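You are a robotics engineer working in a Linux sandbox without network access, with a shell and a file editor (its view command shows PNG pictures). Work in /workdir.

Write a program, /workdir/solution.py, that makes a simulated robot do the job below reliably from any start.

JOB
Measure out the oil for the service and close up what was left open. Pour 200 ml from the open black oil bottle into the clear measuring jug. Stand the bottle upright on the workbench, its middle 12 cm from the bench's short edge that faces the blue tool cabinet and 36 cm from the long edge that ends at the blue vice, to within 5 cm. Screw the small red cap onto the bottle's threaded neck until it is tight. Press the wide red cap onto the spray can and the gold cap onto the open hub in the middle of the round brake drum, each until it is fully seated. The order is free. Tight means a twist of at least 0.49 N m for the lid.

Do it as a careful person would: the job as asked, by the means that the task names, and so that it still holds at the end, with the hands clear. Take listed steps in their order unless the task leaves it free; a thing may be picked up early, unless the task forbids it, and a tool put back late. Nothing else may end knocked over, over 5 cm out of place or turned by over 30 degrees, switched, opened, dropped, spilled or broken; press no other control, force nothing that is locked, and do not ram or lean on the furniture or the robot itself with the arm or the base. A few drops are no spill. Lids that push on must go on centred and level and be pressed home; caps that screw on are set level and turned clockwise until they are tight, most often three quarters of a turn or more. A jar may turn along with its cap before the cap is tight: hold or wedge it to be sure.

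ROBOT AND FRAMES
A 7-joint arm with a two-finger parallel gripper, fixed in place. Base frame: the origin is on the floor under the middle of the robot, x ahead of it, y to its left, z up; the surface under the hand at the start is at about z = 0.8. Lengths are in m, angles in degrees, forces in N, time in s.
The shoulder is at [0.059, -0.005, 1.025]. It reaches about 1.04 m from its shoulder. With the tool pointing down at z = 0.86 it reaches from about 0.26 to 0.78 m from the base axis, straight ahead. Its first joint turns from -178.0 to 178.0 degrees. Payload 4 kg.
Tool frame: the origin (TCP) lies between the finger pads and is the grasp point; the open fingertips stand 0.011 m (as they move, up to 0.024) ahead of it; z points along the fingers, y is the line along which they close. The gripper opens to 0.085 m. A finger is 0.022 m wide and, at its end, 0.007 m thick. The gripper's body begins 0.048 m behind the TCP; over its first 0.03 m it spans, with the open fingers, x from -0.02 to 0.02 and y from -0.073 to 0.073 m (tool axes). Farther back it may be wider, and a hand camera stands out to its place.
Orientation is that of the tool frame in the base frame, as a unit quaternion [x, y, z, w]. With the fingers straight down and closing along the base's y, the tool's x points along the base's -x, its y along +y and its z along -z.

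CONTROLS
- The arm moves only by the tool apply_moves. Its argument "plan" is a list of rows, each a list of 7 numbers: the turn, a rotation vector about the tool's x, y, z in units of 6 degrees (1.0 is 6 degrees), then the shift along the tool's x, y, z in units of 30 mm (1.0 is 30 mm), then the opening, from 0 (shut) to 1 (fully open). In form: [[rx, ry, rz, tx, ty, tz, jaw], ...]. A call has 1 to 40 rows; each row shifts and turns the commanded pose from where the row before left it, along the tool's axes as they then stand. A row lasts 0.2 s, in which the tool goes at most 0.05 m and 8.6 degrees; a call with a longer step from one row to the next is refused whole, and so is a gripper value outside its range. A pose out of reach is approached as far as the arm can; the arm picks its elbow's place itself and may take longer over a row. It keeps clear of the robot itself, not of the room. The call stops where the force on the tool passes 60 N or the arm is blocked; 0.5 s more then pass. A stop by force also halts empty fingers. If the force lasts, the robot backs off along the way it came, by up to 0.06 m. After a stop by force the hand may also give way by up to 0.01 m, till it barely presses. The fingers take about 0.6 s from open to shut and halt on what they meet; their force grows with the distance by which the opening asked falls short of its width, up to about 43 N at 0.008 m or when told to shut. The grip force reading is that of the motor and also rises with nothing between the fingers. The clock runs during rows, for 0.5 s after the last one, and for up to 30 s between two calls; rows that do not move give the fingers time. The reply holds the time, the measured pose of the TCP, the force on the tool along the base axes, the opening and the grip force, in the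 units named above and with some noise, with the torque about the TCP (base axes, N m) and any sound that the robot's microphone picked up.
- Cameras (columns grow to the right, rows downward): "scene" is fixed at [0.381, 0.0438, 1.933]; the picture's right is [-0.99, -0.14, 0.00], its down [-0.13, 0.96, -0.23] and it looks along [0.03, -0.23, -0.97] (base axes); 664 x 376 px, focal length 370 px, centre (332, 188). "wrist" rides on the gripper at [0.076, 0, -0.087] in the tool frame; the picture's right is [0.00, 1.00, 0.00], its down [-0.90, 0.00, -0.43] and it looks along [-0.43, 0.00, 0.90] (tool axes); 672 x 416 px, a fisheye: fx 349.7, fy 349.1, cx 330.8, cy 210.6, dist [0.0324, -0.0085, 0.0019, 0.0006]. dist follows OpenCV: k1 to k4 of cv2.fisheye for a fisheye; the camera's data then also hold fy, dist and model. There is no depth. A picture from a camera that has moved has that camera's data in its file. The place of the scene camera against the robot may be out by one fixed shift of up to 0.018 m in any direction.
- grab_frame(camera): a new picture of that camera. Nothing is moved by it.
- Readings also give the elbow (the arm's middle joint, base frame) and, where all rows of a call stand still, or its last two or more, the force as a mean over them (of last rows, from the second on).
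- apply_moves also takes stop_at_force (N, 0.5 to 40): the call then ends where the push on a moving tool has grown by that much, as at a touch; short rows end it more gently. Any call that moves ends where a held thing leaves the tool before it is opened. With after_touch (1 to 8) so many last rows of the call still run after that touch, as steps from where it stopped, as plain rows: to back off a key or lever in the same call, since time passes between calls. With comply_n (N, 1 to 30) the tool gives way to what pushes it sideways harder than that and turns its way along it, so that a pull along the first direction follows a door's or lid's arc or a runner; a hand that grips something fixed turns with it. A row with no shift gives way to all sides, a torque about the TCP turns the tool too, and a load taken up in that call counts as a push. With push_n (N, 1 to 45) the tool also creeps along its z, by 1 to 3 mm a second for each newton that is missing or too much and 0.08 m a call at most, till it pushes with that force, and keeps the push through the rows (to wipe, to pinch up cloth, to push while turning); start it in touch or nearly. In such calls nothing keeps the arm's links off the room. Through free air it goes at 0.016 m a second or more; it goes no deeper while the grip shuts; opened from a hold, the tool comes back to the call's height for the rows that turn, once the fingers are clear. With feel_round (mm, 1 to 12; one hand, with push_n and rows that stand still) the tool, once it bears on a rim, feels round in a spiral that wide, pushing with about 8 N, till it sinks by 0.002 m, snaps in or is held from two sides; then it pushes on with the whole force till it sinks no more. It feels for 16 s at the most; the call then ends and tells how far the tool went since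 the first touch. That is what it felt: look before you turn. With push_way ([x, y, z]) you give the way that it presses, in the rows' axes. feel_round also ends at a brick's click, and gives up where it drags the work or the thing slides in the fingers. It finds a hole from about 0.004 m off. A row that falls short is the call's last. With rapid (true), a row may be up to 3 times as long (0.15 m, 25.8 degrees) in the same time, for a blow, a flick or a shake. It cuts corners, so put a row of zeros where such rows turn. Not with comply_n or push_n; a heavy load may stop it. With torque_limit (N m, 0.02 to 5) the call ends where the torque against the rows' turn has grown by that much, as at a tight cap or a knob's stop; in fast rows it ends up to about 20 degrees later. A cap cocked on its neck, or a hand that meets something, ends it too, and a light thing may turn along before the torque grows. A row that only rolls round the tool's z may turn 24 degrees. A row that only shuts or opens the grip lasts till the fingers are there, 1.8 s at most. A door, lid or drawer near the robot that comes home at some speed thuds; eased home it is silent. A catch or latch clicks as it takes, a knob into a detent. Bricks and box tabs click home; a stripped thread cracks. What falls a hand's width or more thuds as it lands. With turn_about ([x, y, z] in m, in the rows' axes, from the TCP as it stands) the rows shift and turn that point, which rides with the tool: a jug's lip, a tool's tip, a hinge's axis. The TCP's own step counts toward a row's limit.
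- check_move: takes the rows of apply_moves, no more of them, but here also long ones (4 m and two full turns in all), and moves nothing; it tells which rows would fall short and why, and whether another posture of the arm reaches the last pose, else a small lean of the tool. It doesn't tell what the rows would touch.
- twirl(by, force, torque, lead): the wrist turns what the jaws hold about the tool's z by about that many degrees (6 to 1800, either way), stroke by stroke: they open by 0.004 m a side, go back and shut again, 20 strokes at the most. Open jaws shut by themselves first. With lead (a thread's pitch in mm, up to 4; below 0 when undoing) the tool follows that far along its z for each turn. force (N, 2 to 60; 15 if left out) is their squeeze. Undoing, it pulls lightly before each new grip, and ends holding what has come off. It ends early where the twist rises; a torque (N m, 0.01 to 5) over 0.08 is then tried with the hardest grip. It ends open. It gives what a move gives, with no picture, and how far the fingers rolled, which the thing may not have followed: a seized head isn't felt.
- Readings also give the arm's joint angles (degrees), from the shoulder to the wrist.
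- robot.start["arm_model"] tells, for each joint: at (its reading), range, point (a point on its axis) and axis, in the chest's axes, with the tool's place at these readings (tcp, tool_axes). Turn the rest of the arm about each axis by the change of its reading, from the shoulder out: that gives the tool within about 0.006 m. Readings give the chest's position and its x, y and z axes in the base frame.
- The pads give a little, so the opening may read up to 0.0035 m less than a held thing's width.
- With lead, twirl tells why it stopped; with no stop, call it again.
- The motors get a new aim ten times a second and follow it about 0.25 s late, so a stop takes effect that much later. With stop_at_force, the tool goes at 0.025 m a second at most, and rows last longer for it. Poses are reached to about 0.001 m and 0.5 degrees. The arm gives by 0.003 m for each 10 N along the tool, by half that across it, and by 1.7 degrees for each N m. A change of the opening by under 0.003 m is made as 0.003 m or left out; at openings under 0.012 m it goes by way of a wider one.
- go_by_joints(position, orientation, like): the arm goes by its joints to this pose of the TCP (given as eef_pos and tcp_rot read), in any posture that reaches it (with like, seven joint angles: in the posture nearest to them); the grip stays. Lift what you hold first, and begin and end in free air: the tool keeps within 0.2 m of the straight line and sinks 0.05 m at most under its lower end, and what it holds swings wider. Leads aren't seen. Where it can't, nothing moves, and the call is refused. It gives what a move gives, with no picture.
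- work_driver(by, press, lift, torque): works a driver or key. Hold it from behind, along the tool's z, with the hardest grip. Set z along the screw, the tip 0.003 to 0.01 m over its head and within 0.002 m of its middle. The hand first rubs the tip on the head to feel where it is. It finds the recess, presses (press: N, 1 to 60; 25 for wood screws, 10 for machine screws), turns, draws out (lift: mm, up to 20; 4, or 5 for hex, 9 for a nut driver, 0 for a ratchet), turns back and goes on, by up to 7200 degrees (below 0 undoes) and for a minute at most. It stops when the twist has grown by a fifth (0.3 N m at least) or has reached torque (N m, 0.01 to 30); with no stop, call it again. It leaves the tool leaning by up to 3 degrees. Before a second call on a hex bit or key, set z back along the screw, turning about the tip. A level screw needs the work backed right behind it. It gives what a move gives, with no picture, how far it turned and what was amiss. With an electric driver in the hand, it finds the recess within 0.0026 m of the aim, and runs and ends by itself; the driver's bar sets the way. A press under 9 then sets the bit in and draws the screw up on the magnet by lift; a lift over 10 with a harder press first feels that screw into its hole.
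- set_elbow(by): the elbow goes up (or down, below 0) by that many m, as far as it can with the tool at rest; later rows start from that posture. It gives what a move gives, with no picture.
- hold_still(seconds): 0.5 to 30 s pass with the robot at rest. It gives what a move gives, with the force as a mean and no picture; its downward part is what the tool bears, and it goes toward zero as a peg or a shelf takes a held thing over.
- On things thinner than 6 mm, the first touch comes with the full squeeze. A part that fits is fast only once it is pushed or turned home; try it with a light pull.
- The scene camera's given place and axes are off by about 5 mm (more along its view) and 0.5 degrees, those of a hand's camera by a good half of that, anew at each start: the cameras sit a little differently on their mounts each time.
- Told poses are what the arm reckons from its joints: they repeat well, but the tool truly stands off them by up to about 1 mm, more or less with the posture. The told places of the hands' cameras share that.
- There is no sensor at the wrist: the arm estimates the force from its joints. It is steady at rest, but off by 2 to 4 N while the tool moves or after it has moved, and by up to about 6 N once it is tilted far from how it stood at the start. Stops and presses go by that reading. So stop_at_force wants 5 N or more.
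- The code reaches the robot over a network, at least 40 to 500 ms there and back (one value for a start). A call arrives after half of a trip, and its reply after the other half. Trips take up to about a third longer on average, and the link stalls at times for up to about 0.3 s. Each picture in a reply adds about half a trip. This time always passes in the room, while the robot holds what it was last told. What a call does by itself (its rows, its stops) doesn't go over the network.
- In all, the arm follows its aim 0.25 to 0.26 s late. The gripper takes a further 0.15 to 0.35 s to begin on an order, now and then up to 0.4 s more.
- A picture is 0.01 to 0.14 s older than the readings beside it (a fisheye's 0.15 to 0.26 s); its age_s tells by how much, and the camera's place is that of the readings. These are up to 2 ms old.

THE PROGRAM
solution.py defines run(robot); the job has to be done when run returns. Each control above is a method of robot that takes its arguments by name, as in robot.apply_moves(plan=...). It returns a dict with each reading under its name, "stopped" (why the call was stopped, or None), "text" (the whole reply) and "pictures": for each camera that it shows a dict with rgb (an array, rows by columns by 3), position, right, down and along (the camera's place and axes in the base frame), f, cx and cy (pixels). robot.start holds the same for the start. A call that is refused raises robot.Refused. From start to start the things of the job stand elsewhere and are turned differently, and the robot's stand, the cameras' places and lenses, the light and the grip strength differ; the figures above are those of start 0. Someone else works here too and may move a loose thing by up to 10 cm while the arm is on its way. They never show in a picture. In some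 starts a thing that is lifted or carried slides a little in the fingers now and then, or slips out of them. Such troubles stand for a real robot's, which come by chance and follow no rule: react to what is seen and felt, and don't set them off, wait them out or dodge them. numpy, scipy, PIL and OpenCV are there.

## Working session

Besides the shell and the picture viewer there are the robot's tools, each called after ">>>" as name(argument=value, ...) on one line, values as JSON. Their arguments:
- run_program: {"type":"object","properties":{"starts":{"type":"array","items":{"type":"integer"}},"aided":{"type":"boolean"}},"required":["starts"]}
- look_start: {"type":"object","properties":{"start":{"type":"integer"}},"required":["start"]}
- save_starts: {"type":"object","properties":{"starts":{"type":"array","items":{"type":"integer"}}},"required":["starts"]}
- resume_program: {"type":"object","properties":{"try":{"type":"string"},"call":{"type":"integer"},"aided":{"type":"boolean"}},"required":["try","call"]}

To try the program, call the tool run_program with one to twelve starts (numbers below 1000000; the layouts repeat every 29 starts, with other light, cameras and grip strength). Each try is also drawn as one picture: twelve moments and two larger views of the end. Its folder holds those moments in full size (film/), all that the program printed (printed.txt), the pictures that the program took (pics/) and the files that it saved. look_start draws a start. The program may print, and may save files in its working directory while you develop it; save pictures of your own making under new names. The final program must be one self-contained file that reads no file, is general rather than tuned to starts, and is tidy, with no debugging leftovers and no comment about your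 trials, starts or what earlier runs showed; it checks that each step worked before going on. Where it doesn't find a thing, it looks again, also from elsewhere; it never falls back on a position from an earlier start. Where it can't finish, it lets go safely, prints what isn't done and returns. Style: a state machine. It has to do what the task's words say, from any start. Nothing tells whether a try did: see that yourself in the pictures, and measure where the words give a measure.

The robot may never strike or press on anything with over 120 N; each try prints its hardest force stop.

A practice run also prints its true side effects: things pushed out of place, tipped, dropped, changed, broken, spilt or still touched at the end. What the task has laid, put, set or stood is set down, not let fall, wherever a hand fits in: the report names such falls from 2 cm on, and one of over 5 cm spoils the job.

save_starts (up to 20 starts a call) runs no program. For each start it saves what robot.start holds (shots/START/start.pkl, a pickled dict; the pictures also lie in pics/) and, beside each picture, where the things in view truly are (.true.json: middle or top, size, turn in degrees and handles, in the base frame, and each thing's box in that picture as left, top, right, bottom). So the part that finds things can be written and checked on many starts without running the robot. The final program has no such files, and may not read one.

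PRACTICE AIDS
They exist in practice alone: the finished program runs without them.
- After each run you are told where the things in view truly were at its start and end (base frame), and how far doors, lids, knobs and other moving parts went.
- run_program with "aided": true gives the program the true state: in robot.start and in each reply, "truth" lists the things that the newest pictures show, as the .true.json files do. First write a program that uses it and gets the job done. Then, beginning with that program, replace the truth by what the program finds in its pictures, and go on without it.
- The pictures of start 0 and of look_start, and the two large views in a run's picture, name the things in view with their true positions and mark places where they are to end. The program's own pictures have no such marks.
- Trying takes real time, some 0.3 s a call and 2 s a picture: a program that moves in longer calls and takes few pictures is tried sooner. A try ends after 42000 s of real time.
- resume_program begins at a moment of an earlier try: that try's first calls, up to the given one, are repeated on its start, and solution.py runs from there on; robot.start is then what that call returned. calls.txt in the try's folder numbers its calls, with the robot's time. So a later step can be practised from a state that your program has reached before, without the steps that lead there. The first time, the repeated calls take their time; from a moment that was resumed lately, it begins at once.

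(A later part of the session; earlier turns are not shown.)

```bash
cd /workdir; cat dev/p3_view.py dev/p4_find.py
```

```text
# ------------------------------------------------------------------------------------------------------ vision

CAMERA_AT = np.array([0.0761, 0.0, -0.0865])
CAMERA_SLANT = 25.5
CAMERA_AXES = np.array([[0.0, 1, 0], [-1, 0, 0], [0, 0, 1]]) @ turn([0, 1, 0], CAMERA_SLANT)


def camera_pose(place, azimuth, lean):
    """The tool's pose that puts the hand's camera at a place, looking down and by lean toward the azimuth."""
    rot = leaning(azimuth, lean + CAMERA_SLANT)
    return place - rot @ CAMERA_AT, rot


def fingertip(width):
    """How far the fingertips stand ahead of the TCP at this opening."""
    return 0.0247 - 0.057 * (1 - np.sqrt(1 - ((width / 2 - 0.0053) / 0.057) ** 2))


def sample(image, uv):
    """The picture's values at these pixels (an array of any shape by 2)."""
    flat = np.nan_to_num(uv).astype(np.float32).reshape(-1, uv.shape[-2], 2)
    values = cv2.remap(image, flat, None, cv2.INTER_LINEAR, borderMode=cv2.BORDER_CONSTANT)
    return values.reshape(uv.shape[:-1] + image.shape[2:])


def ramp(value, low, high):
    return np.clip((value - low) / (high - low), 0, 1)


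class Grid:
    """A square map of the bench's plane: rows follow y, columns follow x."""

    def __init__(self, centre, half, cell):
        count = int(round(half / cell))
        self.cell, self.size = cell, 2 * count + 1
        self.corner = np.asarray(centre[:2], float) - count * cell

    def points(self, height):
        y, x = np.mgrid[:self.size, :self.size] * self.cell
        return np.stack([x + self.corner[0], y + self.corner[1], np.full(x.shape, BENCH_Z + height)], -1)

    def read(self, values, xy):
        index = (xy - self.corner) / self.cell
        return ndimage.map_coordinates(values, [index[..., 1], index[..., 0]], order=1, mode="nearest")

    def peak(self, values):
        row, column = np.unravel_index(np.argmax(values), values.shape)
        return self.corner + self.cell * np.array([column, row]), float(values[row, column])


class Lens:
    """The hand camera's fisheye model, in the camera's axes."""

    def __init__(self, picture):
        self.focal = np.array([picture["f"], picture["fy"]])
        self.centre = np.array([picture["cx"], picture["cy"]])
        self.bend = np.array([*picture["dist"][::-1], 1.0])
        self.shape = picture["rgb"].shape[:2]

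    def pixel(self, points):
        off = np.hypot(points[..., 0], points[..., 1]) + 1e-12
        angle = np.arctan2(off, points[..., 2])
        return points[..., :2] * (angle * np.polyval(self.bend, angle ** 2) / off)[..., None] * self.focal + self.centre

    def ray(self, pixels):
        flat = (np.asarray(pixels, float) - self.centre) / self.focal
        angle = bent = np.linalg.norm(flat, axis=-1, keepdims=True) + 1e-12
        for _ in range(6):
            angle = bent / np.polyval(self.bend, angle ** 2)
        return np.concatenate([flat * np.sin(angle) / bent, np.cos(angle)], -1)


def hand_mask(shape, width):
    """Where a picture is free of the fingers at this opening."""
    mask = np.ones(shape, np.uint8)
    shut = 1 - width / 0.085
    left = np.array([[-9, 425], [-9, 375], [40, 325], [120, 322], [180, 250], [222, 250], [226, 312], [198, 392],
                     [255, 392], [340, 398], [340, 425]], float)
    left[2:8] += shut * np.array([[95, -20], [115, -25], [122, -15], [116, -15], [116, -15], [140, 0]])
    cv2.fillPoly(mask, [np.int32(left), np.int32(np.column_stack([664 - left[:, 0], left[:, 1]]))], 0)
    mask[-40:, -12:] = 0
    return cv2.erode(mask, cv2.getStructuringElement(cv2.MORPH_ELLIPSE, (25, 25)), borderValue=1).astype(np.float32)


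def edge_map(colours):
    """Edges as two channels, cos and sin of twice the normal's angle, each times the edge's distinctness."""
    gx, gy = (cv2.Sobel(colours, -1, *way, scale=0.125) for way in ((1, 0), (0, 1)))
    xx, yy, xy = (gx * gx).sum(2), (gy * gy).sum(2), (gx * gy).sum(2)
    strength = np.sqrt(xx + yy) + 1e-6
    scale = strength * (2 * cv2.GaussianBlur(strength, (0, 0), 3) + 0.012)
    return np.dstack([xx - yy, 2 * xy]) / scale[..., None]


class View:
    """A picture of the hand's camera, with the camera's pose corrected by the mount's error."""

    def __init__(self, picture, width=0.085, mount=np.zeros(6)):
        self.lens = Lens(picture)
        self.rgb = picture["rgb"].astype(np.float32)
        self.free = hand_mask(self.lens.shape, width)
        self.told = np.array(picture["position"]), np.array([picture["right"], picture["down"], picture["along"]])
        self.correct(mount)
        mix = np.float32([[1, -1, 0], [0, 1, -1], [1 / 3, 1 / 3, 1 / 3]])
        self.colours = np.log(cv2.GaussianBlur(self.rgb, (0, 0), 0.7) + 10) @ mix.T
        self.edges = edge_map(self.colours)
        self.maps = {}

    def correct(self, mount):
        place, axes = self.told
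        self.place = place + mount[:3] @ axes
        self.axes = Rotation.from_rotvec(mount[3:]).as_matrix() @ Rotation.from_matrix(axes).as_matrix()

    def balance(self, tint):
        """Sorts the pixels into colour classes, relative to the bench, whose tint is given."""
        red, yellow = (self.colours[..., :2] - tint).transpose(2, 0, 1)
        red = np.where((self.rgb[..., 0] > 243) & (self.rgb[..., 2] < 240), np.maximum(red, 0), red)
        light = self.colours[..., 2]
        off = np.hypot(cv2.GaussianBlur(red, (0, 0), 1.5), cv2.GaussianBlur(yellow, (0, 0), 1.5))
        benchlike = light[(off < 0.03) & (self.free > 0) & (light > 4.3)]
        light = light - (np.median(benchlike) if len(benchlike) > 2000 else 5.2)
        self.maps = {
            "red": ramp(red, 0.15, 0.35),
            "rust": ramp(red, 0.05, 0.15) * ramp(red, 0.5, 0.35) * ramp(light, -0.8, -0.5),
            "gold": ramp(yellow - red, 0.08, 0.22) * ramp(light, -0.7, -0.4),
            "oil": ramp(yellow, 0.05, 0.12) * ramp(light, -0.15, -0.35),
            "blue": ramp(-yellow, 0.2, 0.35),
            "dark": ramp(light, -0.45, -0.85),
            "bench": ramp(off, 0.07, 0.035) * ramp(light, -0.7, -0.45) * ramp(light, 0.4, 0.25)}

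    def hide(self, shape, pose, margin=9):
        """Takes the pixels that a thing covers out of use."""
        for _, hull in shape.hulls(self, pose):
            hull = np.int32(np.clip(hull, -2000, 2000))
            cv2.fillPoly(self.free, [hull], 0)
            cv2.polylines(self.free, [hull], True, 0, 2 * margin)

    def pixel(self, points):
        return self.lens.pixel((points - self.place) @ self.axes.T)

    def ray(self, pixels):
        return self.lens.ray(pixels) @ self.axes


def bench_tint(views):
    """The commonest tint among the light pixels of views that mostly show the bench."""
    tints = np.concatenate([cv2.GaussianBlur(view.colours, (0, 0), 2)[40:240:4, 130:540:4].reshape(-1, 3)
                            for view in views])
    tints = tints[tints[:, 2] > np.median(tints[:, 2]) - 0.3, :2]
    tint = np.median(tints, 0)
    for _ in range(10):
        tint = tints[np.linalg.norm(tints - tint, axis=1) < 0.025].mean(0)
    return tint


def find_mount(views):
    """The error of the camera's mount (shift, turn), from features that several views have in common."""
    sift = cv2.SIFT_create(1200, contrastThreshold=0.008, enable_precise_upscale=True)
    features = []
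    for view in views:
        points, codes = sift.detectAndCompute(view.rgb.mean(2).astype(np.uint8), view.free.astype(np.uint8))
        features.append((view.lens.ray([point.pt for point in points]), codes))
    matches = []
    for i, j in zip(*np.triu_indices(len(views), 1)):
        if np.linalg.norm(views[i].place - views[j].place) > 0.04:
            for best, second in cv2.BFMatcher().knnMatch(features[i][1], features[j][1], k=2):
                if best.distance < 0.8 * second.distance:
                    matches.append((i, j, *features[i][0][best.queryIdx], *features[j][0][best.trainIdx]))
    matches = np.array(matches)

    def misses(mount):
        """By what angle the two rays of each match miss each other, and the height at which they pass."""
        for view in views:
            view.correct(mount)
        places, axes = np.array([view.place for view in views]), np.array([view.axes for view in views])
        i, j = matches[:, :2].astype(int).T
        a, b = np.einsum("nk,nkl->nl", matches[:, 2:5], axes[i]), np.einsum("nk,nkl->nl", matches[:, 5:], axes[j])
        base, normal = places[j] - places[i], np.cross(a, b)
        depth = (np.cross(base, b) * normal).sum(1) / (normal ** 2).sum(1)
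        miss = (base * unit(normal)).sum(1) / np.abs(depth)
        return miss, (places[i, 2] + depth * a[:, 2] - BENCH_Z) * np.linalg.norm(normal, axis=1) / np.abs(depth)

    matches = matches[np.abs(misses(np.zeros(6))[0]) < 0.025]
    spread = np.array([0.003] * 3 + [0.005] * 3)
    mount = np.zeros(6)
    for tolerance, flat in ((0.004, 0), (0.0015, 0.012), (0.001, 0.005), (0.001, 0.003)):
        on_bench = np.abs(misses(mount)[1]) < flat

        def errors(x):
            miss, height = misses(x * spread)
            return np.concatenate([miss / tolerance, height[on_bench] / tolerance, x])

        mount = optimize.least_squares(errors, mount / spread, loss="cauchy").x * spread
    return mount


def ring(radius, height, count=48):
    return circle(radius, count) + height * UP


def oblong(length, width, corner, height, middle=0.0):
    """A level rectangle with round corners."""
    points = circle(corner, 32) @ turn(UP, 360 / 64)
    return points + np.sign(points) * [length / 2 - corner, width / 2 - corner, 0] + [middle, 0, height]


def lathed(*profile):
    return np.concatenate([ring(radius, height) for radius, height in profile])


class Shape:
    """The looks of a thing, about the middle of its foot.

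    parts are convex clouds of points; rims are closed edges that show from above; cues are what singles it out
    on the bench: (map, height, inner radius, outer radius, weight); sure is the least fit that is believed.
    """

    def __init__(self, sure, height, parts, rims=(), cues=(), colour=None):
        self.sure, self.height = sure, height
        self.parts, self.rims, self.cues, self.colour = parts, list(rims), cues, colour
        self.radius = max((np.abs(part[:, 1]).max() for part in parts), default=0)

    def hulls(self, view, pose):
        pixels = [view.pixel(part @ pose[1].T + pose[0]).astype(np.float32) for part in self.parts]
        corners = [cv2.convexHull(uv, returnPoints=False)[:, 0] for uv in pixels]
        return [(part[i], uv[i]) for part, uv, i in zip(self.parts, pixels, corners)]

    def outline(self, view, pose):
        """Points along the edges: where they are, their normals in the picture, which are contour, which are seen."""
        hulls = self.hulls(view, pose)
        found = []
        for k, loop in enumerate([hull[0] for hull in hulls] + self.rims):
            loop = np.concatenate([loop, loop[:1]])
            steps = np.linalg.norm(np.diff(view.pixel(loop @ pose[1].T + pose[0]), axis=0), axis=1)
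            way = np.concatenate([[0], np.cumsum(steps)])
            marks = np.linspace(0, way[-1], int(np.clip(way[-1] / 4, 16, 100)), endpoint=False)
            points, ahead, behind = (np.stack([np.interp(marks + shift, way, c, period=way[-1]) for c in loop.T], 1)
                                     for shift in (0, 1.5, -1.5))
            uv, a, b = (view.pixel(x @ pose[1].T + pose[0]) for x in (points, ahead, behind))
            outer = np.ones(len(uv), bool)
            for j, (_, other) in enumerate(hulls):
                if j != k < len(hulls):
                    outer &= [cv2.pointPolygonTest(other, point, False) < 0 for point in uv.tolist()]
            normals = unit((a - b) @ [[0, -1], [1, 0]] + 1e-9)
            seen = sample(view.free, uv[None])[0] > 0.99
            found.append([part[outer] for part in (points, normals, np.full(len(uv), k < len(hulls)), seen)])
        return [np.concatenate(part) for part in zip(*found)]


SHAPES = {
    "small cap": Shape(
        0.7, 0.022, [lathed((0.0197, 0), (0.0197, 0.0195), (0.0185, 0.021))], [],
        [("red", 0.012, 0, 0.018, 1), ("red", 0.012, 0.03, 0.038, -2), ("edge", 0.018, 0.018, 0.023, 0.5)], "red"),
    "wide cap": Shape(
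        0.7, 0.046, [lathed((0.0322, 0), (0.0317, 0.042), (0.0287, 0.045))], [],
        [("red", 0.023, 0.018, 0.032, 1), ("red", 0.023, 0.056, 0.066, -1), ("edge", 0.04, 0.03, 0.036, 0.5)], "red"),
    "gold cap": Shape(
        0.58, 0.03, [lathed((0.024, 0), (0.028, 0.0095), (0.028, 0.012), (0.022, 0.0272), (0.01, 0.03))], [],
        [("gold", 0.012, 0, 0.028, 1.5), ("gold", 0.012, 0.04, 0.05, -1.5), ("edge", 0.012, 0.026, 0.031, 0.5)],
        "gold"),
    "drum": Shape(
        0.4, 0.068, [lathed((0.0933, 0), (0.0933, 0.0076), (0.0866, 0.0465), (0.0851, 0.0485))],
        [ring(0.0291, 0.0677), ring(0.0237, 0.0677)],
        [("rust", 0.048, 0.068, 0.082, 1), ("rust", 0.048, 0, 0.04, -1), ("edge", 0.048, 0.083, 0.089, 0.5)]),
    "can": Shape(
        0.3, 0.161, [lathed((0.0323, 0), (0.0321, 0.1265), (0.0245, 0.1426), (0.016, 0.149))],
        [ring(0.0319, 0.1265), ring(0.016, 0.149)],
        [("edge", 0.127, 0.029, 0.035, 1), ("edge", 0.149, 0.013, 0.019, 0.5), ("red", 0.004, 0.026, 0.035, 0.6),
         ("red", 0.04, 0, 0.028, -0.5), ("bench", 0.127, 0, 0.028, -0.5), ("dark", 0.127, 0, 0.028, -0.5),
         ("red", 0.127, 0, 0.028, -0.5)]),
    "jug": Shape(
        0.26, 0.145, [lathed((0.0507, 0.002), (0.056, 0.14), (0.0592, 0.144))],
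        [ring(0.0592, 0.144), ring(0.0478, 0.0044)],
        [("edge", 0.144, 0.056, 0.062, 1.5), ("edge", 0.004, 0.045, 0.052, 1.5), ("dark", 0.127, 0, 0.04, -0.5),
         ("red", 0.127, 0, 0.04, -1)]),
    "bottle": Shape(
        0.55, 0.223,
        [np.concatenate([oblong(0.1095, 0.046, 0.0186, 0), oblong(0.1175, 0.054, 0.0186, 0.008),
                         oblong(0.1175, 0.054, 0.0186, 0.147), oblong(0.1017, 0.0524, 0.0242, 0.1626),
                         ring(0.0185, 0.194)]), lathed((0.0165, 0.194), (0.0165, 0.21))], [],
        [("dark", 0.16, 0, 0.026, 0.6), ("dark", 0.2, 0, 0.016, 0.4), ("bench", 0.012, 0, 0.026, -0.5),
         ("bench", 0.09, 0, 0.026, -0.5), ("dark", 0.16, 0.075, 0.09, -0.6), ("dark", 0.012, 0.075, 0.09, -0.3)],
        "dark"),
    "handle": Shape(
        0.1, 0.145, [np.concatenate([oblong(0.035, 0.017, 0.002, h, 0.078) for h in (0.124, 0.131)]),
                     np.concatenate([oblong(0.011, 0.017, 0.002, h, 0.0955) for h in (0.031, 0.124)])],
        [np.array([[-0.0713 + 0.0203 * abs(k), 0.03 * k, 0.144] for k in (-1, 0, 1, 0)])]),
    "vice": Shape(
        0.55, 0.125, [np.concatenate([oblong(0.13, 0.17, 0.022, h) for h in (0, 0.014)]),
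                     np.concatenate([oblong(0.054, 0.142, 0.003, h, 0.0565) for h in (0.082, 0.125)])], [],
        [("blue", 0.04, 0, 0.05, 1), ("blue", 0.0, 0.1, 0.14, -1), ("blue", 0.127, 0, 0.05, 0.3)], "blue"),
    "corner": Shape(0.3, 0, [], [np.outer(np.abs(np.linspace(-0.6, 0.6, 61)), way) for way in ((-1, 0, 0), (0, -1, 0))]),
}

# The rim of each cap's top, which shows from close by.
TOP_RIMS = {"gold cap": ring(0.022, 0.0272), "wide cap": ring(0.03, 0.0445), "small cap": ring(0.019, 0.0205)}


def resting(name, middle, tilt, yaw):
    """The pose of a thing that stands (tilt 0), lies with its top toward the yaw (90) or stands on its top (180)."""
    half, rot = SHAPES[name].height / 2, turn(UP, yaw) @ turn([0, 1, 0], tilt)
    return at(middle, SHAPES[name].radius if tilt == 90 else half) - half * rot[:, 2], rot


def middle_of(name, pose):
    return pose[0] + SHAPES[name].height / 2 * pose[1][:, 2]


def tilt_of(pose):
    """The tilt of the resting pose that is nearest to this one."""
    return 90 * round(slant(pose) / 90)


class Chart:
    """Views laid over one another on level planes, where what lies at a plane's height comes out sharp."""

    def __init__(self, views, centre, half):
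        self.views, self.grid = views, Grid(centre, half, 0.003)
        self.pixels = {}

    def layer(self, kind, height):
        """The sum of a map over the views, and the number of views that see each cell."""
        if height not in self.pixels:
            points = self.grid.points(height).astype(np.float32)
            self.pixels[height] = [view.pixel(points) for view in self.views]
        total = count = 0
        for view, uv in zip(self.views, self.pixels[height]):
            free = cv2.erode(sample(view.free, uv), np.ones((3, 3)))
            if kind == "edge":
                total = total + edge_map(sample(view.colours, uv)) * free[..., None]
            else:
                total = total + sample(view.maps[kind], uv) * free
            count = count + free
        return total, count

    def response(self, cues):
        score = 0
        for kind, height, inner, outer, weight in cues:
            offsets = Grid((0, 0), outer, self.grid.cell).points(0)
            radius, angle = np.hypot(offsets[..., 0], offsets[..., 1]), np.arctan2(offsets[..., 1], offsets[..., 0])
            kernel = np.float32((radius >= inner) & (radius <= outer))
            kernel /= kernel.sum()
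            total, count = self.layer(kind, height)
            if kind == "edge":
                total = sum(cv2.filter2D(total[..., k], -1, kernel * wave(2 * angle))
                            for k, wave in enumerate((np.cos, np.sin)))
            else:
                total = cv2.filter2D(total, -1, kernel)
            score = score + weight * total / np.maximum(cv2.filter2D(count, -1, kernel), min(1.5, len(self.views) * 0.7))
        return score

    def candidates(self, shape, allowed, count=4):
        """The likeliest places of a thing, with their scores."""
        xy = self.grid.points(0)[..., :2]
        score = np.where(allowed(xy), self.response(shape.cues), -9)
        for _ in range(count):
            place, value = self.grid.peak(score)
            score[np.linalg.norm(xy - place, axis=-1) < 0.045] = -9
            yield place, value


def fit(shape, views, pose, spread, rounds=5, frame=LEVEL):
    """Moves a pose (foot, axes) until the shape's edges lie on those of the views. Gives the pose and how well.

    spread tells how far the pose may be off along and about the axes of frame.
    """
    random = np.random.default_rng(0)
    outlines = [shape.outline(view, pose) for view in views]
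    whole = np.mean([len(seen) for *_, seen in outlines])
    evidence = max(sum(seen.sum() for *_, seen in outlines), (0.45 if len(views) == 1 else 1.2) * whole)
    outlines = [[part[seen] for part in parts] for *parts, seen in outlines]
    pivot = shape.height / 2 * UP

    def moved(changes):
        rot = Rotation.from_rotvec(changes[:, 3:] @ frame.T, degrees=True).as_matrix() @ pose[1]
        return pose[0] + changes[:, :3] @ frame.T + pose[1] @ pivot - rot @ pivot, rot

    def scores(changes):
        p, rot = moved(changes)
        total = np.zeros(len(changes))
        for view, (points, normals, contour) in zip(views, outlines):
            if len(points):
                uv = view.pixel(p[:, None] + points @ rot.transpose(0, 2, 1))
                wave = np.stack([normals[:, 0] ** 2 - normals[:, 1] ** 2, 2 * normals.prod(1)], 1)
                total += (sample(view.edges, uv) * wave).sum((1, 2))
                if shape.colour:
                    inside, outside = (sample(view.maps[shape.colour], uv + side * normals) for side in (-3, 3))
                    total += 0.5 * (inside - outside) @ contour
        return total / evidence

    best = np.zeros(6)
    changes = random.uniform(-1, 1, (300, 6)) * spread
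    for _ in range(rounds):
        changes[0] = best
        values = scores(changes)
        elite = changes[np.argsort(-values)[:10]]
        best = elite[0]
        changes = best + random.normal(0, 0.45, (100, 10)) @ (elite - elite.mean(0))
    p, rot = moved(best[None])
    return (p[0], rot[0]), float(values.max())


def level_spread(shift, spin=0.0):
    return np.array([shift, shift, 0, 0, 0, spin])


def best_fit(shape, views, poses, spread, frame=LEVEL):
    """The best fit from several first guesses."""
    pose = max((fit(shape, views, pose, spread, 3, frame) for pose in poses), key=lambda result: result[1])[0]
    return fit(shape, views, fit(shape, views, pose, spread / 2, 5, frame)[0], spread / 5, 5, frame)


def locate(name, chart, allowed, tilts=(0,)):
    """Where a thing rests within the allowed area, at one of these tilts: (pose, how well it fits)."""
    found = []
    for place, likely in chart.candidates(SHAPES[name], allowed):
        for tilt in tilts:
            if name == "vice":
                yaws, spread = azimuth_of(-place) + np.arange(-75, 76, 25), level_spread(0.035, 14)
            elif name == "bottle":
                yaws, spread = range(0, 180, 30), level_spread(0.02, 17)
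            else:
                yaws, spread = (range(0, 360, 30), level_spread(0.012, 17)) if tilt == 90 else ([0], level_spread(0.007))
            pose, quality = best_fit(SHAPES[name], chart.views, [resting(name, place, tilt, yaw) for yaw in yaws], spread)
            quality *= bool(allowed(middle_of(name, pose)[:2]))
            found.append((quality + 0.5 * likely, pose, quality))
    return max(found, key=lambda result: result[0])[1:]


def shows_hollow(name, view, pose):
    """Whether a standing cap shows its inside, which lies in shade, rather than its top."""
    top = at(pose[0], SHAPES[name].height)
    away, radius = azimuth_of(top - view.place), 0.95 * TOP_RIMS[name][:, 0].max()
    far_half = top + [[share * radius * heading(away + aside) for aside in range(-75, 76, 15)]
                      for share in (0.5, 0.7, 0.85)]
    around = view.pixel(Grid(top, 0.15, 0.005).points(0))
    bench = sample(view.rgb[..., 0], around)[sample(view.maps["bench"], around) > 0.5]
    return len(bench) > 50 and np.percentile(sample(view.rgb[..., 0], view.pixel(far_half)), 25) < 0.92 * np.median(bench)


JUG_FLOOR = 0.0031


def jug_radius(height):
    return 0.0466 + 0.072 * height


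def jug_millilitres(level):
    return 1e6 * np.pi / (3 * 0.072) * (jug_radius(level) ** 3 - jug_radius(JUG_FLOOR) ** 3)


def read_oil(view, jug):
    """The millilitres in the jug, from where the oil ends on its far wall, or None if that can't be made out."""
    heights = np.arange(0, 0.075, 0.0002)
    ways = np.array([heading(azimuth_of(jug - view.place) + aside) for aside in range(-50, 51, 2)])
    uv = view.pixel(jug + jug_radius(heights)[:, None, None] * ways + heights[:, None, None] * UP)
    uv = uv[:, sample(view.free, uv[:250]).min(0) > 0.99]
    if uv.shape[1] < 15:
        return None
    oil = sample(view.maps["oil"], uv).mean(1)
    ending = np.convolve(oil, np.repeat([-1, 1], 25) / 25, "same")[25:-25]
    rough = 25 + int(np.argmax(ending))
    if ending.max() < 0.3:
        return 0.0 if oil[:50].mean() < 0.2 else None
    rise = ndimage.gaussian_filter1d(sample(view.rgb, uv)[..., 2], 3, axis=0, order=1)[rough - 15:rough + 20]
    return jug_millilitres(np.median(heights[rough - 15 + np.argmax(rise, 0)]))
```

```bash
cd /workdir; cat dev/p5_eye.py
```

```text
# What takes up room around each thing's foot: (x, y of one end, x, y of the other, radius, height).
BULK = {
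    "small cap": [(0, 0, 0, 0, 0.02, 0.022)],
    "wide cap": [(0, 0, 0, 0, 0.033, 0.046)],
    "gold cap": [(0, 0, 0, 0, 0.028, 0.03)],
    "drum": [(0, 0, 0, 0, 0.094, 0.049), (0, 0, 0, 0, 0.068, 0.068)],
    "can": [(0, 0, 0, 0, 0.033, 0.145), (0, 0, 0, 0, 0.015, 0.161)],
    "jug": [(0, 0, 0, 0, 0.06, 0.145), (-0.06, 0, 0.09, 0, 0.013, 0.145)],
    "bottle": [(-0.032, 0, 0.032, 0, 0.029, 0.175), (0, 0, 0, 0, 0.022, 0.226)],
    "vice": [(0, -0.02, 0, 0.02, 0.065, 0.015), (-0.04, -0.06, -0.04, 0.06, 0.025, 0.015),
             (0.04, -0.06, 0.04, 0.06, 0.025, 0.015), (-0.045, -0.02, -0.045, 0.02, 0.02, 0.07),
             (-0.02, 0, 0.09, 0, 0.042, 0.1), (0.057, -0.05, 0.057, 0.05, 0.035, 0.127),
             (0.13, -0.07, 0.13, 0.07, 0.015, 0.1)],
}
LOOSE = ("drum", "bottle", "jug", "can", "wide cap", "gold cap", "small cap")
CLUTTER_HEIGHT = 0.08
# The camera's places for a survey: distance from the base axis, azimuth from the bench's middle, height, lean.
SURVEY = ((0.43, -22, 0.55, -18), (0.43, 22, 0.55, -18), (0.53, 24, 0.52, -3), (0.66, 15, 0.5, 4),
          (0.66, -15, 0.5, 4), (0.53, -24, 0.52, -3))


class Eye:
    """Takes pictures, and keeps track of where the things are and of what the hand holds."""

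    def __init__(self, robot, arm, room):
        self.robot, self.arm, self.room = robot, arm, room
        self.lens = Lens(robot.start["pictures"]["wrist"])
        scene = robot.start["pictures"]["scene"]
        place, along = np.array(scene["position"]), np.array(scene["along"])
        self.middle = place + along * (BENCH_Z - place[2]) / along[2]
        self.mount, self.tint, self.corner = np.zeros(6), None, None
        self.bare = None
        self.things, self.held = {}, {}
        self.handled = set()

    def place_of(self, name):
        if name not in self.things:
            raise Trouble("the %s has not been found" % name)
        return self.things[name][0]

    def note(self, name, pose):
        self.things[name] = pose
        foot, rot = pose
        if tilt_of(pose):
            shape, middle = SHAPES[name], middle_of(name, pose)[:2]
            self.room.put(name, (middle, middle, np.hypot(shape.radius, shape.height / 2), 2 * shape.radius))
            return
        self.room.put(name, *[((foot + rot @ [x0, y0, 0])[:2], (foot + rot @ [x1, y1, 0])[:2], radius,
                               foot[2] - BENCH_Z + height) for x0, y0, x1, y1, radius, height in BULK[name]])

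    def forget(self, name):
        self.things.pop(name, None)
        self.room.things.pop(name, None)

    def tilts(self, name):
        """How a thing may rest: a cap that the hand has been at may have fallen over."""
        return (0, 90) if name in self.handled and name in TOP_RIMS else (0,)

    def snap(self):
        """A new view, taken at rest."""
        self.arm.wait()
        view = View(self.robot.grab_frame(camera="wrist")["pictures"]["wrist"], self.arm.width, self.mount)
        if self.tint is not None:
            view.balance(self.tint)
        return view

    def past_load(self, view):
        for name, pose in self.held.items():
            view.hide(SHAPES[name], chain(self.arm.pose, pose))
        return view

    def refit_load(self, name, view):
        """How the load sits in the hand (its pose in the tool frame), seeing that it may have slid on the pads."""
        tool, held, shape = self.arm.pose, self.held[name], SHAPES[name]
        parts, rims = shape.parts, [TOP_RIMS[name]] if name in TOP_RIMS else []
        if name == "wide cap":
            squeeze = LEVEL + ((self.arm.width - 0.002) / 0.0634 - 1) * np.outer(held[1][1], held[1][1])
            parts, rims = [parts[0] @ squeeze], [rims[0] @ squeeze]
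        shape = Shape(shape.sure, shape.height, parts, rims, colour=None if name == "gold cap" else shape.colour)
        free, view.free = view.free, np.ones_like(view.free)
        slide = 0.011 if name == "bottle" else 0.006
        near = [(held[0] + slide * way[[0, 2, 1]], held[1]) for way in (np.zeros(3), *circle(1, 6))]
        far = [chain((np.zeros(3), turn([0, 1, 0], swing)), (held[0] - sunk * held[1][:, 2], held[1]))
               for swing in range(-20, 21, 10) for sunk in (0, 0.02, 0.04, 0.06) if name == "bottle"]
        roll = 14 if name == "bottle" and slant(held) > 150 else 0
        found = []
        for guesses, spin in ((near, 0.5), (near + far, 7)):
            spread = np.array([slide, 0.001, slide, 0.3, spin, roll])
            found.append(best_fit(shape, [view], [chain(tool, guess) for guess in guesses], spread, tool[1]))
        view.free = free
        pose, quality = found[found[1][1] > 1.1 * found[0][1]]
        return chain(undo(tool), pose) if quality > 0.75 * shape.sure else held

    def on_bench(self, xy, margin=0.0):
        inside = ((xy - self.corner[0][:2]) @ self.corner[1][:2, :2] < -margin).all(-1)
        return inside & (np.linalg.norm(xy, axis=-1) < 1.08)

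    def vacant(self, xy, name):
        """Where on the bench a thing might stand, given the others."""
        room = Room()
        room.things = {other: self.room.things[other] for other, pose in self.things.items()
                       if pose[0][2] < BENCH_Z + 0.05}
        points = np.concatenate([xy, np.full(xy.shape[:-1] + (1,), BENCH_Z + 0.012)], -1)
        return self.on_bench(xy, 0.012) & (room.gap(points[..., None, :], 0, (name, "bench")) > 0.012)

    def survey(self, names, swing=0.0):
        """Looks over the whole bench from above and notes where these things are. Gives those that it missed."""
        if self.corner is None:
            self.room.put("unknown", (self.middle[:2], self.middle[:2], 2.0, 0.225))
        views = []
        for reach, aside, height, lean in SURVEY:
            choices = [(out, down, inward, roll) for out in (0, 0.06) for down in (0, 0.07) for inward in (0, 0.5)
                       for roll in (0, 25, -25)]
            poses = []
            for out, down, inward, roll in choices:
                azimuth = azimuth_of(self.middle) + swing + aside * (1 - inward)
                place = at((reach + out) * heading(azimuth), height - down)
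                poses.append([camera_pose(place, azimuth + roll, lean - 90 * out)])
            self.arm.reach(poses, np.abs(choices) @ [8, 8, 2, 0.02])
            views.append(self.snap())
        if self.corner is None:
            views.append(View(self.robot.start["pictures"]["wrist"]))
            self.mount, self.tint = find_mount(views), bench_tint(views)
            for view in views:
                view.correct(self.mount)
                view.balance(self.tint)
        chart = Chart(views, 0.6 * heading(azimuth_of(self.middle)), 0.6)
        if self.corner is None:
            self.find_bench(chart)
            self.room.things.pop("unknown")
        known = dict(self.things)
        for name in names:
            self.forget(name)
        for name in names:
            pose, quality = locate(name, chart, lambda xy: self.vacant(xy, name), self.tilts(name))
            if quality > SHAPES[name].sure:
                self.note(name, self.with_handle(views, pose) if name == "jug" else pose)
        missed = [name for name in names if name not in self.things]
        for name in set(missed) & set(known):
            self.note(name, known[name])
        self.map_clutter(chart)
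        return missed

    def find_bench(self, chart):
        """Finds the vice, then the two edges that meet at it. The corner's x axis points out over the short edge."""
        vice, quality = locate("vice", chart, lambda xy: np.linalg.norm(xy, axis=-1) < 0.9)
        guess = vice[0] + vice[1] @ [0.065, 0.11, 0], vice[1]
        corner, sharp = best_fit(SHAPES["corner"], chart.views, [guess], level_spread(0.03, 3))
        if quality < SHAPES["vice"].sure or sharp < SHAPES["corner"].sure:
            raise Trouble("the bench's corner with the vice was not found")
        self.corner = corner
        self.note("vice", fit(SHAPES["vice"], chart.views, (vice[0], corner[1]), level_spread(0.004))[0])

    @staticmethod
    def with_handle(views, jug):
        poses = [(jug[0], turn(UP, yaw)) for yaw in range(0, 360, 30)]
        return best_fit(SHAPES["handle"], views, poses, level_spread(0, 16))[0]

    def map_clutter(self, chart):
        """Whatever is neither bench nor flat blue cloth nor a known thing is taken as something to keep clear of."""
        for view in chart.views:
            for name, pose in self.things.items():
                view.hide(SHAPES[name], pose, 5)
        (bench, count), (cloth, _) = chart.layer("bench", 0.012), chart.layer("blue", 0.012)
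        xy = chart.grid.points(0)[..., :2]
        odd = (bench + cloth < 0.25 * count) & self.on_bench(xy, 0.02)
        odd = cv2.morphologyEx(np.uint8(odd), cv2.MORPH_OPEN, np.ones((7, 7)))
        distance = (ndimage.distance_transform_edt(1 - odd) - ndimage.distance_transform_edt(odd)) * chart.grid.cell
        self.room.layers = [(chart.grid, distance, CLUTTER_HEIGHT)] if odd.any() else []
        self.bare = chart.grid, ndimage.distance_transform_edt(cloth < 0.5 * count + 0.1) * chart.grid.cell

    def free_places(self):
        """The roomiest places on the bare bench within easy reach."""
        grid, bare = self.bare
        points = grid.points(0.02)
        xy, reach = points[..., :2], np.linalg.norm(points[..., :2], axis=-1)
        room = np.minimum(bare, self.room.gap(points[..., None, :], 0, ("bench",)))
        room = np.where(self.on_bench(xy, 0.08) & (reach > 0.35) & (reach < 0.68), room, -1)
        for _ in range(4):
            place = grid.peak(room)[0]
            room[np.linalg.norm(xy - place, axis=-1) < 0.08] = -1
            yield at(place, 0)

    def spot(self, name, view, tilts=()):
        """Finds a thing at or near its last known place. Gives how far it has moved, or None."""
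        shape, before = SHAPES[name], self.things[name]

        def nearby(xy):
            return self.vacant(xy, name) & (np.linalg.norm(xy - before[0][:2], axis=-1) < 0.15)

        spin = 6 if name == "bottle" or tilt_of(before) == 90 else 0
        pose, quality = best_fit(shape, [view], [before], level_spread(0.006, spin))
        other, better = locate(name, Chart([view], before[0], 0.22), nearby, tilts or (tilt_of(before),))
        if better > quality + (0.01 if tilt_of(other) == 90 else 0.05):
            pose, quality = (self.with_handle([view], other) if name == "jug" else other), better
        if quality < shape.sure:
            return None
        self.note(name, pose)
        return apart(pose[0], before[0])

    def follow_others(self, name, view):
        """Finds anew the other things that should show in a view and don't. Tells whether any has moved."""
        moved = []
        for other, pose in list(self.things.items()):
            shape = SHAPES[other]
            if other in LOOSE and other != name and shape.outline(view, pose)[3].mean() > 0.75 \
                    and not self.blocked(self.arm.pose, middle_of(other, pose), (other,)) \
                    and fit(shape, [view], pose, level_spread(0.004), 3)[1] < 0.65 * shape.sure:
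                moved.append(self.spot(other, view) or 0)
        return max(moved, default=0) > 0.008

    def sighting(self, target, rot, pixel, tcp_z):
        """The tool's pose with these axes and at this height from which a point shows at a pixel."""
        ray = rot @ CAMERA_AXES.T @ self.lens.ray(pixel)
        lens = rot @ CAMERA_AT
        return target + ray * (tcp_z + lens[2] - target[2]) / min(ray[2], -0.05) - lens, rot

    def blocked(self, pose, target, skip):
        """Whether something stands between the camera and a point."""
        sight = np.linspace(pose[0] + pose[1] @ CAMERA_AT, target, 12)[:-1]
        return bool(self.room.gap(sight, 0.02, skip) < 0)

    def face(self, name, distance, steep, aside=0.0):
        """Takes the empty hand to where it has a good view of a thing, and gives that view."""
        foot = self.place_of(name)
        target = middle_of(name, self.things[name])
        choices = [(swing, lift) for swing in range(-150, 181, 30) for lift in (0, 15, 30) if steep + lift <= 100]
        poses, costs = [], []
        for swing, lift in choices:
            azimuth, lean = azimuth_of(foot) + swing, 90 - steep - lift
            poses.append([camera_pose(target - distance * leaning(azimuth, lean)[:, 2], azimuth, lean - 8)])
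            costs.append(abs(swing - aside) / 90 + lift / 20 + 5 * self.blocked(poses[-1][0], target, (name,)))
        self.arm.reach(poses, costs, least=0.03, wanted=0.07)
        return self.snap()

    def look_at(self, name):
        """Goes and finds a thing anew, if need be from several sides."""
        for distance, aside in ((0.33, 0), (0.4, 50), (0.45, -50)):
            view = self.face(name, distance, 70, aside)
            if self.spot(name, view, self.tilts(name)) is not None:
                pose = self.things[name]
                if 90 in self.tilts(name) and tilt_of(pose) != 90 and pose[0][2] < BENCH_Z + 0.05:
                    self.note(name, resting(name, pose[0], 180 * shows_hollow(name, view, pose), 0))
                self.follow_others(name, view)
                return self.things[name]
        raise Trouble("the %s is not where it was" % name)
```

```bash
cd /workdir; sed -n 1,380p dev/p6_job.py
```

```text
# --------------------------------------------------------------------------------------------------------- oil

OIL_WANTED, OIL_NEWTONS_PER_ML = 200, 0.00853
DRY_TILT, STEEPEST = 55, 102
# The millilitres that the bottle keeps at each tilt, with a broad side down.
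TILTS = (0, 45, 60, 65, 70, 73, 76, 78, 80, 82, 94, STEEPEST)
KEPT = (949, 940, 913, 890, 852, 817, 765, 717, 648, 564, 84, 0)


class Gauge:
    """Reckons how much oil has run out, by weighing many guesses of the bottle's fill and of the flow."""

    def __init__(self):
        guesses = np.meshgrid(np.arange(220.0, 940, 3), np.geomspace(6, 20, 9), (0.85, 0.93, 1, 1.08, 1.16))
        self.left, self.briskness, self.scale = (guess.ravel() for guess in guesses)
        self.out, self.misfit = np.zeros((2, len(self.left)))
        self.time, self.rest = 0.0, []

    def excess(self, tilt):
        """What each guess has over the lip's level."""
        return np.maximum(0, self.scale * (self.left - np.interp(tilt, TILTS, KEPT)))

    def flow(self, tilt):
        return self.briskness * (self.excess(tilt) / 100) ** 1.5

    def advance(self, tilt, time):
        """Lets the oil run at this tilt up to a time."""
        for _ in range(8):
            flowed = self.flow(tilt) * max(0, time - self.time) / 8
            self.out, self.left = self.out + flowed, self.left - flowed / self.scale
        self.time = max(time, self.time)

    def weigh(self, newtons):
        """Takes in a force reading. Only those of one rest can be compared, since any move shifts them."""
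        self.rest.append(newtons / OIL_NEWTONS_PER_ML - self.out)

    def misfits(self):
        return self.misfit + (len(self.rest) * np.var(self.rest, 0) / 3.0 ** 2 if self.rest else 0)

    def end_rest(self):
        self.misfit, self.rest = self.misfits(), []

    def see(self, millilitres):
        """Takes in a reading of the jug's level."""
        self.misfit = np.minimum(0.6 * (self.misfit - self.misfit.min() + ((self.out - millilitres) / 5) ** 2), 1e3)
        self.out = np.full(len(self.out), float(millilitres))

    def weights(self):
        misfits = self.misfits()
        weights = np.exp((misfits.min() - misfits) / 2)
        return weights / weights.sum()

    def poured(self, tilt, ahead):
        """The millilitres that will be in the jug so many seconds ahead."""
        return float(self.weights() @ (self.out + ahead * self.flow(tilt)))

    def tilt_for(self, excess):
        """The tilt at which this much, and hardly more, stands over the lip's level."""
        order = np.argsort(self.left)
        most = self.left[order][np.searchsorted(np.cumsum(self.weights()[order]), 0.85)]
        return float(np.interp(most - excess, KEPT[::-1], TILTS[::-1]))


# --------------------------------------------------------------------------------------------------------- job

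# How a thing is held: its width as the jaws read it, the opening asked, the fingers' height over its foot.
Hold = namedtuple("Hold", "width ask low")
HOLDS = {"gold cap": Hold(0.0496, 0, 0.012), "wide cap": Hold(0.0625, 0.056, 0.012),
         "small cap": Hold(0.0393, 0, 0.003), "can": Hold(0.066, 0.06, 0.108), "bottle": Hold(0.033, 0, 0.199)}
SIDE_HOLD = Hold(0.0552, 0, 0.125)
# What a cap goes on, the height of that seat's top and of the cap's foot when it is on, and the push that sets it.
Cap = namedtuple("Cap", "seat rim home push")
CAPS = {"gold cap": Cap("drum", 0.068, 0.060, 24), "wide cap": Cap("can", 0.161, 0.130, 14),
        "small cap": Cap("bottle", 0.223, 0.205, 18)}
# Each thing that is carried, as balls about its foot.
LOADS = {"gold cap": np.array([[0, 0, 0.015, 0.028]]), "wide cap": np.array([[0, 0, 0.022, 0.036]]),
         "small cap": np.array([[0, 0, 0.011, 0.021]]),
         "can": np.array([[0, 0, z, 0.033] for z in (0.02, 0.055, 0.09, 0.128)]),
         "bottle": np.array([[x, 0, z, 0.029] for x in (-0.032, 0, 0.032) for z in (0.02, 0.052, 0.084, 0.116, 0.148)]
                            + [[0, 0, 0.2, 0.022]])}
AROUND = range(-165, 181, 15)
OPEN = 0.085
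TIGHT_TORQUE = 0.49
GOAL_FROM_CORNER = np.array([-0.12, -0.36, 0])
WEDGE_FROM_VICE = np.array([-0.092, -0.035, 0])
DUTIES = {"gold cap": "the gold cap is not pressed home on the hub",
          "wide cap": "the wide cap is not pressed home on the spray can",
          "oil": "the oil is not measured out",
          "bottle": "the bottle does not stand at its place",
          "small cap": "the small cap is not tight on the bottle"}
AFTER = {"bottle": "oil", "small cap": "bottle"}


def top_grip(name, azimuth, lean):
    """The tool's pose that holds a round thing from above, about the thing's foot."""
    hold, rot = HOLDS[name], leaning(azimuth, lean)
    edge = 0.011 * min(1, lean / 25)
    height = hold.low + (0.011 - edge) * np.sin(np.radians(lean))
    return height * UP - rot @ [-edge, 0, fingertip(hold.width)], rot


def side_grip(end, pitch):
    """The tool's pose that holds the bottle by its broad faces, coming from one end."""
    return SIDE_HOLD.low * UP - 0.026 * heading(end), leaning(end, 90 - pitch)


def tip_grip(name, tilt, azimuth, lean, width):
    """The tool's pose, about the foot of a fallen cap, that takes it by its middle with the very fingertips."""
    half, rot = SHAPES[name].height / 2, turn([0, 1, 0], -tilt) @ leaning(azimuth, lean)
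    return half * UP - (fingertip(width) + 0.011 - half) * rot[:, 2], rot


def tipped(jug, way, side, tilt):
    """The bottle's pose when it tips toward the azimuth way, one broad side down, its lip over the jug."""
    rot = turn(UP, way + 90 * side) @ turn([1, 0, 0], side * tilt)
    height = np.interp(tilt, (0, 30, 45, 60, 75, 100), (0.315, 0.285, 0.26, 0.235, 0.21, 0.195))
    lip = jug + height * UP - np.interp(tilt, (0, 30, 45), (0.11, 0.05, 0.02)) * heading(way)
    return lip - rot @ [0, -side * 0.0165, 0.21], rot


def standing(grip, foot, azimuth):
    """The tool's pose, facing the azimuth, at which a thing in this grip stands upright on a place."""
    return chain((foot, turn(UP, azimuth - facing(grip[1]))), grip)


def as_load(name, pose):
    """A thing's balls in the tool frame, given its pose there."""
    return np.column_stack([LOADS[name][:, :3] @ pose[1].T + pose[0], LOADS[name][:, 3]])


def ways_to_take(name, pose, grips, back=0.0):
    """Paths down to each grip on a thing and up again, beginning where the fingers are well above it."""
    top, paths = max((part @ pose[1][2]).max() for part in SHAPES[name].parts) + pose[0][2], []
    for grip in grips:
        tool = chain(pose, grip)
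        before, lift = backed(tool, back), top - tool[0][2] + 0.06
        paths.append([raised(before, lift), raised(before, lift / 2), before, tool, raised(tool, 0.05)])
    return paths


def ways_down(poses, grip):
    """Paths that bring a thing in this grip down to each pose, and take the empty hand away."""
    downs = [chain(pose, grip) for pose in poses]
    return [[raised(down, 0.12), raised(down, 0.06), down] + [raised(backed(down, 0.02), by) for by in (0, 0.08, 0.17)]
            for down in downs]


def ways_to_pour(jug, grip):
    """Paths that tip the bottle over the jug, and for each the way and side that tipped() takes."""
    choices = [(way, side) for way in range(0, 360, 10) for side in (1, -1)]
    tilts = np.linspace(0, STEEPEST, 8)
    return [[chain(tipped(jug, *choice, tilt), grip) for tilt in tilts] for choice in choices], choices


class Job:
    """The state machine. Each state is a method that returns the next state; a Trouble leads to recover."""

    def __init__(self, robot):
        self.robot, self.room = robot, Room()
        self.arm = Arm(robot, self.room)
        self.eye = Eye(robot, self.arm, self.room)
        self.gauge = Gauge()
        self.todo, self.duty = list(DUTIES), "survey"
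        self.seated = set()
        self.failures, self.moves = Counter(), Counter()
        self.can_stood = self.spout = None

    def run(self):
        state = self.survey
        while state:
            try:
                state = state()
            except (Trouble, self.robot.Refused) as trouble:
                print("%s: %s" % (state.__name__, trouble))
                self.failures[self.duty] += 1
                state = self.recover if sum(self.failures.values()) < 30 else None
        for duty in self.todo:
            print("Not done:", DUTIES[duty])

    # States: the course of the job

    def survey(self):
        """Finds the things on the bench, looking again from other places for those that are missed."""
        self.duty = "survey"
        covered = self.seated | {CAPS[name].seat for name in self.seated - {"small cap"}}
        names = [name for name in LOOSE if name not in covered]
        for swing in (0, 12, -12):
            names = self.eye.survey(names, swing + 4 * self.failures["survey"])
            if not names:
                break
        return self.choose

    def choose(self):
        ready = [duty for duty in self.todo if self.failures[duty] < 5 and AFTER.get(duty) not in self.todo]
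        if not ready:
            return self.finish
        self.duty = min(ready, key=lambda duty: (duty not in self.seated, self.failures[duty]))
        if self.duty in self.seated:
            return self.wedge if self.duty == "small cap" else self.check_cap
        return self.take_cap if self.duty in CAPS else self.take_bottle

    def recover(self):
        """Frees the hand of whatever it still holds, and begins anew with a look at the bench."""
        arm, eye = self.arm, self.eye
        arm.wait()
        name = next(iter(eye.held), None)
        if name and arm.grips() and name not in self.seated:
            arm.withdraw(0.02)
            p, rot = chain(arm.pose, eye.held[name])
            if p[2] < BENCH_Z + 0.08 and rot[2, 2] > 0.9 and eye.vacant(p[:2], name):
                self.set_down(name, standing(undo(eye.held[name]), at(p, 0), facing(arm.rot)))
            else:
                arm.rise(0.04)
                self.put_down(name, *self.spare_poses(name))
        self.let_go()
        for _ in range(2):
            arm.rise(0.05)
        return self.survey if self.failures["survey"] < 3 else self.finish

    def finish(self):
        self.arm.rise(0.05)

    # States: the caps

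    def take_cap(self):
        name, cap = self.duty, CAPS[self.duty]
        seat = self.eye.place_of(cap.seat)
        pose = self.eye.look_at(name)
        grips, costs = [], []
        for lean in (0,) if name == "small cap" else (0, 15, 25, 35, 45, 55):
            grip = top_grip(name, 0, lean)
            onward = self.arm.price(self.ways_onto(seat, grip), skip=(cap.seat, name), load=as_load(name, undo(grip)))
            grips += [top_grip(name, azimuth, lean) for azimuth in AROUND]
            costs += [onward + lean / 60] * len(AROUND)
        if tilt_of(pose) == 0 and self.price_of_taking(name, pose, grips, costs) < np.inf:
            self.take(name, grips, costs, HOLDS[name])
            return self.set_cap
        if tilt_of(pose) == 0 and self.shift_can(name, grips, costs):
            return self.take_cap
        return self.fetch_cap

    def fetch_cap(self):
        """Brings a cap that has fallen over, or stands in an awkward place, to a free place and nearer to upright."""
        name, eye = self.duty, self.eye
        self.count(name, 8, "the %s does not come to stand upright" % name)
        tilt, height = tilt_of(eye.things[name]), SHAPES[name].height
        ways = [(HOLDS[name], (0, 180), (0,) if tilt == 90 else AROUND)]
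        if tilt == 90:
            ways.append((Hold(height, height - 0.008, 0), (90, -90), (0,)))
        poses, prices = self.spare_poses(name)
        for hold, azimuths, spins in ways:
            grips, costs, plain = [], [], []
            for azimuth in azimuths:
                for lean in (-45, -35, 0, 20, 35, 45, 55):
                    grip = tip_grip(name, tilt, azimuth, lean, hold.width)
                    onward = self.arm.price(ways_down(poses, grip), prices, skip=(name, "bench"))
                    grips += [chain((np.zeros(3), turn(UP, spin)), grip) for spin in spins]
                    costs += [onward + abs(lean) / 100] * len(spins)
                    plain += [grip] * len(spins)
            if self.price_of_taking(name, eye.things[name], grips, costs) < np.inf:
                self.hold(name, undo(plain[self.take(name, grips, costs, hold)]))
                self.put_down(name, poses, prices)
                return self.take_cap
        raise Trouble("the hand can't get at the %s" % name)

    def set_cap(self):
        arm, eye, name, cap = self.arm, self.eye, self.duty, CAPS[self.duty]
        paths = self.ways_onto(eye.place_of(cap.seat), undo(eye.held[name]))
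        path = paths[arm.reach(paths, skip=(cap.seat,))]
        view = self.watch_load(name)
        moved = eye.spot(cap.seat, view)
        if moved is None:
            raise Trouble("the %s is not where it was" % cap.seat)
        if moved > 0.015:
            return self.set_cap
        foot = at(eye.place_of(cap.seat), cap.home)
        home = standing(undo(eye.held[name]), foot, facing(path[2][1]))
        arm.trace([raised(home, cap.rim - cap.home + 0.03)])
        arm.trace([raised(home, cap.rim - cap.home + 0.008)], 0.02)
        arm.sounds = ""
        arm.touch(raised(home, -0.003), 7)
        if arm.p[2] > home[0][2] + 0.0065:
            arm.press(10, 5, feel_round=6)
        self.check_hold(name, HOLDS[name])
        if arm.p[2] > home[0][2] + 0.0065:
            raise Trouble("the %s does not go onto its seat" % name)
        self.seated.add(name)
        if name == "small cap":
            return self.run_down
        eye.note(name, (foot, LEVEL))
        arm.press(cap.push, 10)
        self.let_go()
        arm.withdraw(0.08)
        return self.check_cap

    def check_cap(self):
        """A push-on cap is home when it shows on its seat and has been heard to snap."""
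        self.seated.discard(self.duty)
        self.eye.look_at(self.duty)
        if self.eye.place_of(self.duty)[2] < BENCH_Z + 0.05:
            raise Trouble("the %s has come off its seat" % self.duty)
        self.seated.add(self.duty)
        if "snap" not in self.arm.sounds:
            return self.press_cap
        self.todo.remove(self.duty)
        return self.choose

    def press_cap(self):
        """Presses the cap home from above with the shut fingertips."""
        arm, name = self.arm, self.duty
        top = self.eye.place_of(name) + SHAPES[name].height * UP
        choices = [(azimuth, lean) for azimuth in AROUND for lean in (0, 15, 25, 35, 45)]
        paths = []
        for azimuth, lean in choices:
            rot = leaning(azimuth, lean)
            tool = top - rot @ [-0.011 * min(1, lean / 10), 0, fingertip(0.01)], rot
            paths.append([raised(tool, 0.06), raised(tool, 0.006), raised(tool, -0.01)])
        path = paths[arm.reach(paths, [lean / 60 for _, lean in choices], skip=(name, CAPS[name].seat))]
        arm.grip(0)
        arm.trace([path[1]], 0.02)
        for force in (15, 25, 35, 45):
            if "snap" not in arm.sounds:
                arm.press(force, 12)
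        arm.withdraw(0.06)
        arm.grip(OPEN)
        if "snap" not in arm.sounds:
            raise Trouble("the %s did not snap home" % name)
        return self.check_cap

    def run_down(self):
        """Turns the small cap down its thread, until the bottle goes round with it."""
        arm, eye = self.arm, self.eye
        for _ in range(4):
            before = eye.things["bottle"]
            arm.roll([10] * 29, push_n=CAPS["small cap"].push)
            view = eye.past_load(eye.snap())
            guesses = [(before[0], turn(UP, yaw)) for yaw in range(0, 180, 20)]
            pose, quality = best_fit(SHAPES["bottle"], [view], guesses, level_spread(0.008, 12))
            if quality < SHAPES["bottle"].sure:
                raise Trouble("the bottle does not show under the hand")
            eye.note("bottle", pose)
            if abs(wrapped(azimuth_of(pose[1][:, 0]) - azimuth_of(before[1][:, 0]), 180)) > 8:
                self.let_go()
                arm.withdraw(0.05)
                return self.wedge
            arm.grip(0.06)
            arm.withdraw(0.0)
            arm.roll([-20] * 14 + [-10])
            arm.grip(0)
        raise Trouble("the small cap does not take the thread")

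    def wedge(self):
        """Carries the bottle by its cap to the vice, whose back keeps it from turning, and tightens the cap there."""
        arm, eye = self.arm, self.eye
        start, vice = eye.look_at("bottle"), eye.things["vice"]
        back = (start[0] if apart(start[0], self.goal()) < 0.025 else self.goal()), start[1]
        grips = [raised(top_grip("small cap", end, 0), CAPS["small cap"].home) for end in (0, 180)]
        paths, costs, choices = [], [], []
        for grip in grips:
            for yaw in (90, -90):
                for lift, aside in ((0.022, 0.02), (0.022, 0.035), (0.022, 0.005), (0.05, 0.02), (0.1, 0.02)):
                    end = chain(vice, (WEDGE_FROM_VICE, turn(UP, yaw)))
                    near = end[0] + vice[1] @ [-aside, 0, 0], end[1]
                    far = near[0] + vice[1] @ [0, -0.07, 0], end[1]
                    way = [start, *line(start, far, count=5), *line(far, near, count=2), *line(near, far, count=2),
                           *line(far, back, count=5)]
                    way = [chain(raised(pose, lift), grip) for pose in way]
                    paths.append([raised(way[0], 0.03), *way[:8], rolled(way[7], 50), *way[7:]])
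                    costs.append(20 * lift)
                    choices.append((grip, chain(end, grip)))
        index = arm.reach(paths, costs, skip=("bottle", "bench"), load=as_load("bottle", undo(grips[0])),
                          laden=set(range(1, 18)) - {9}, wanted=0.015, least=0.002)
        path, (grip, snug) = paths[index], choices[index]
        if arm.touch(chain(start, grip), 10):
            raise Trouble("the hand met something on its way to the small cap")
        arm.grip(0)
        self.hold("bottle", undo(grip))
        self.check_hold("small cap", HOLDS["small cap"])
        arm.trace(path[1:9], 0.015, 5)
        self.watch_load("bottle")
```

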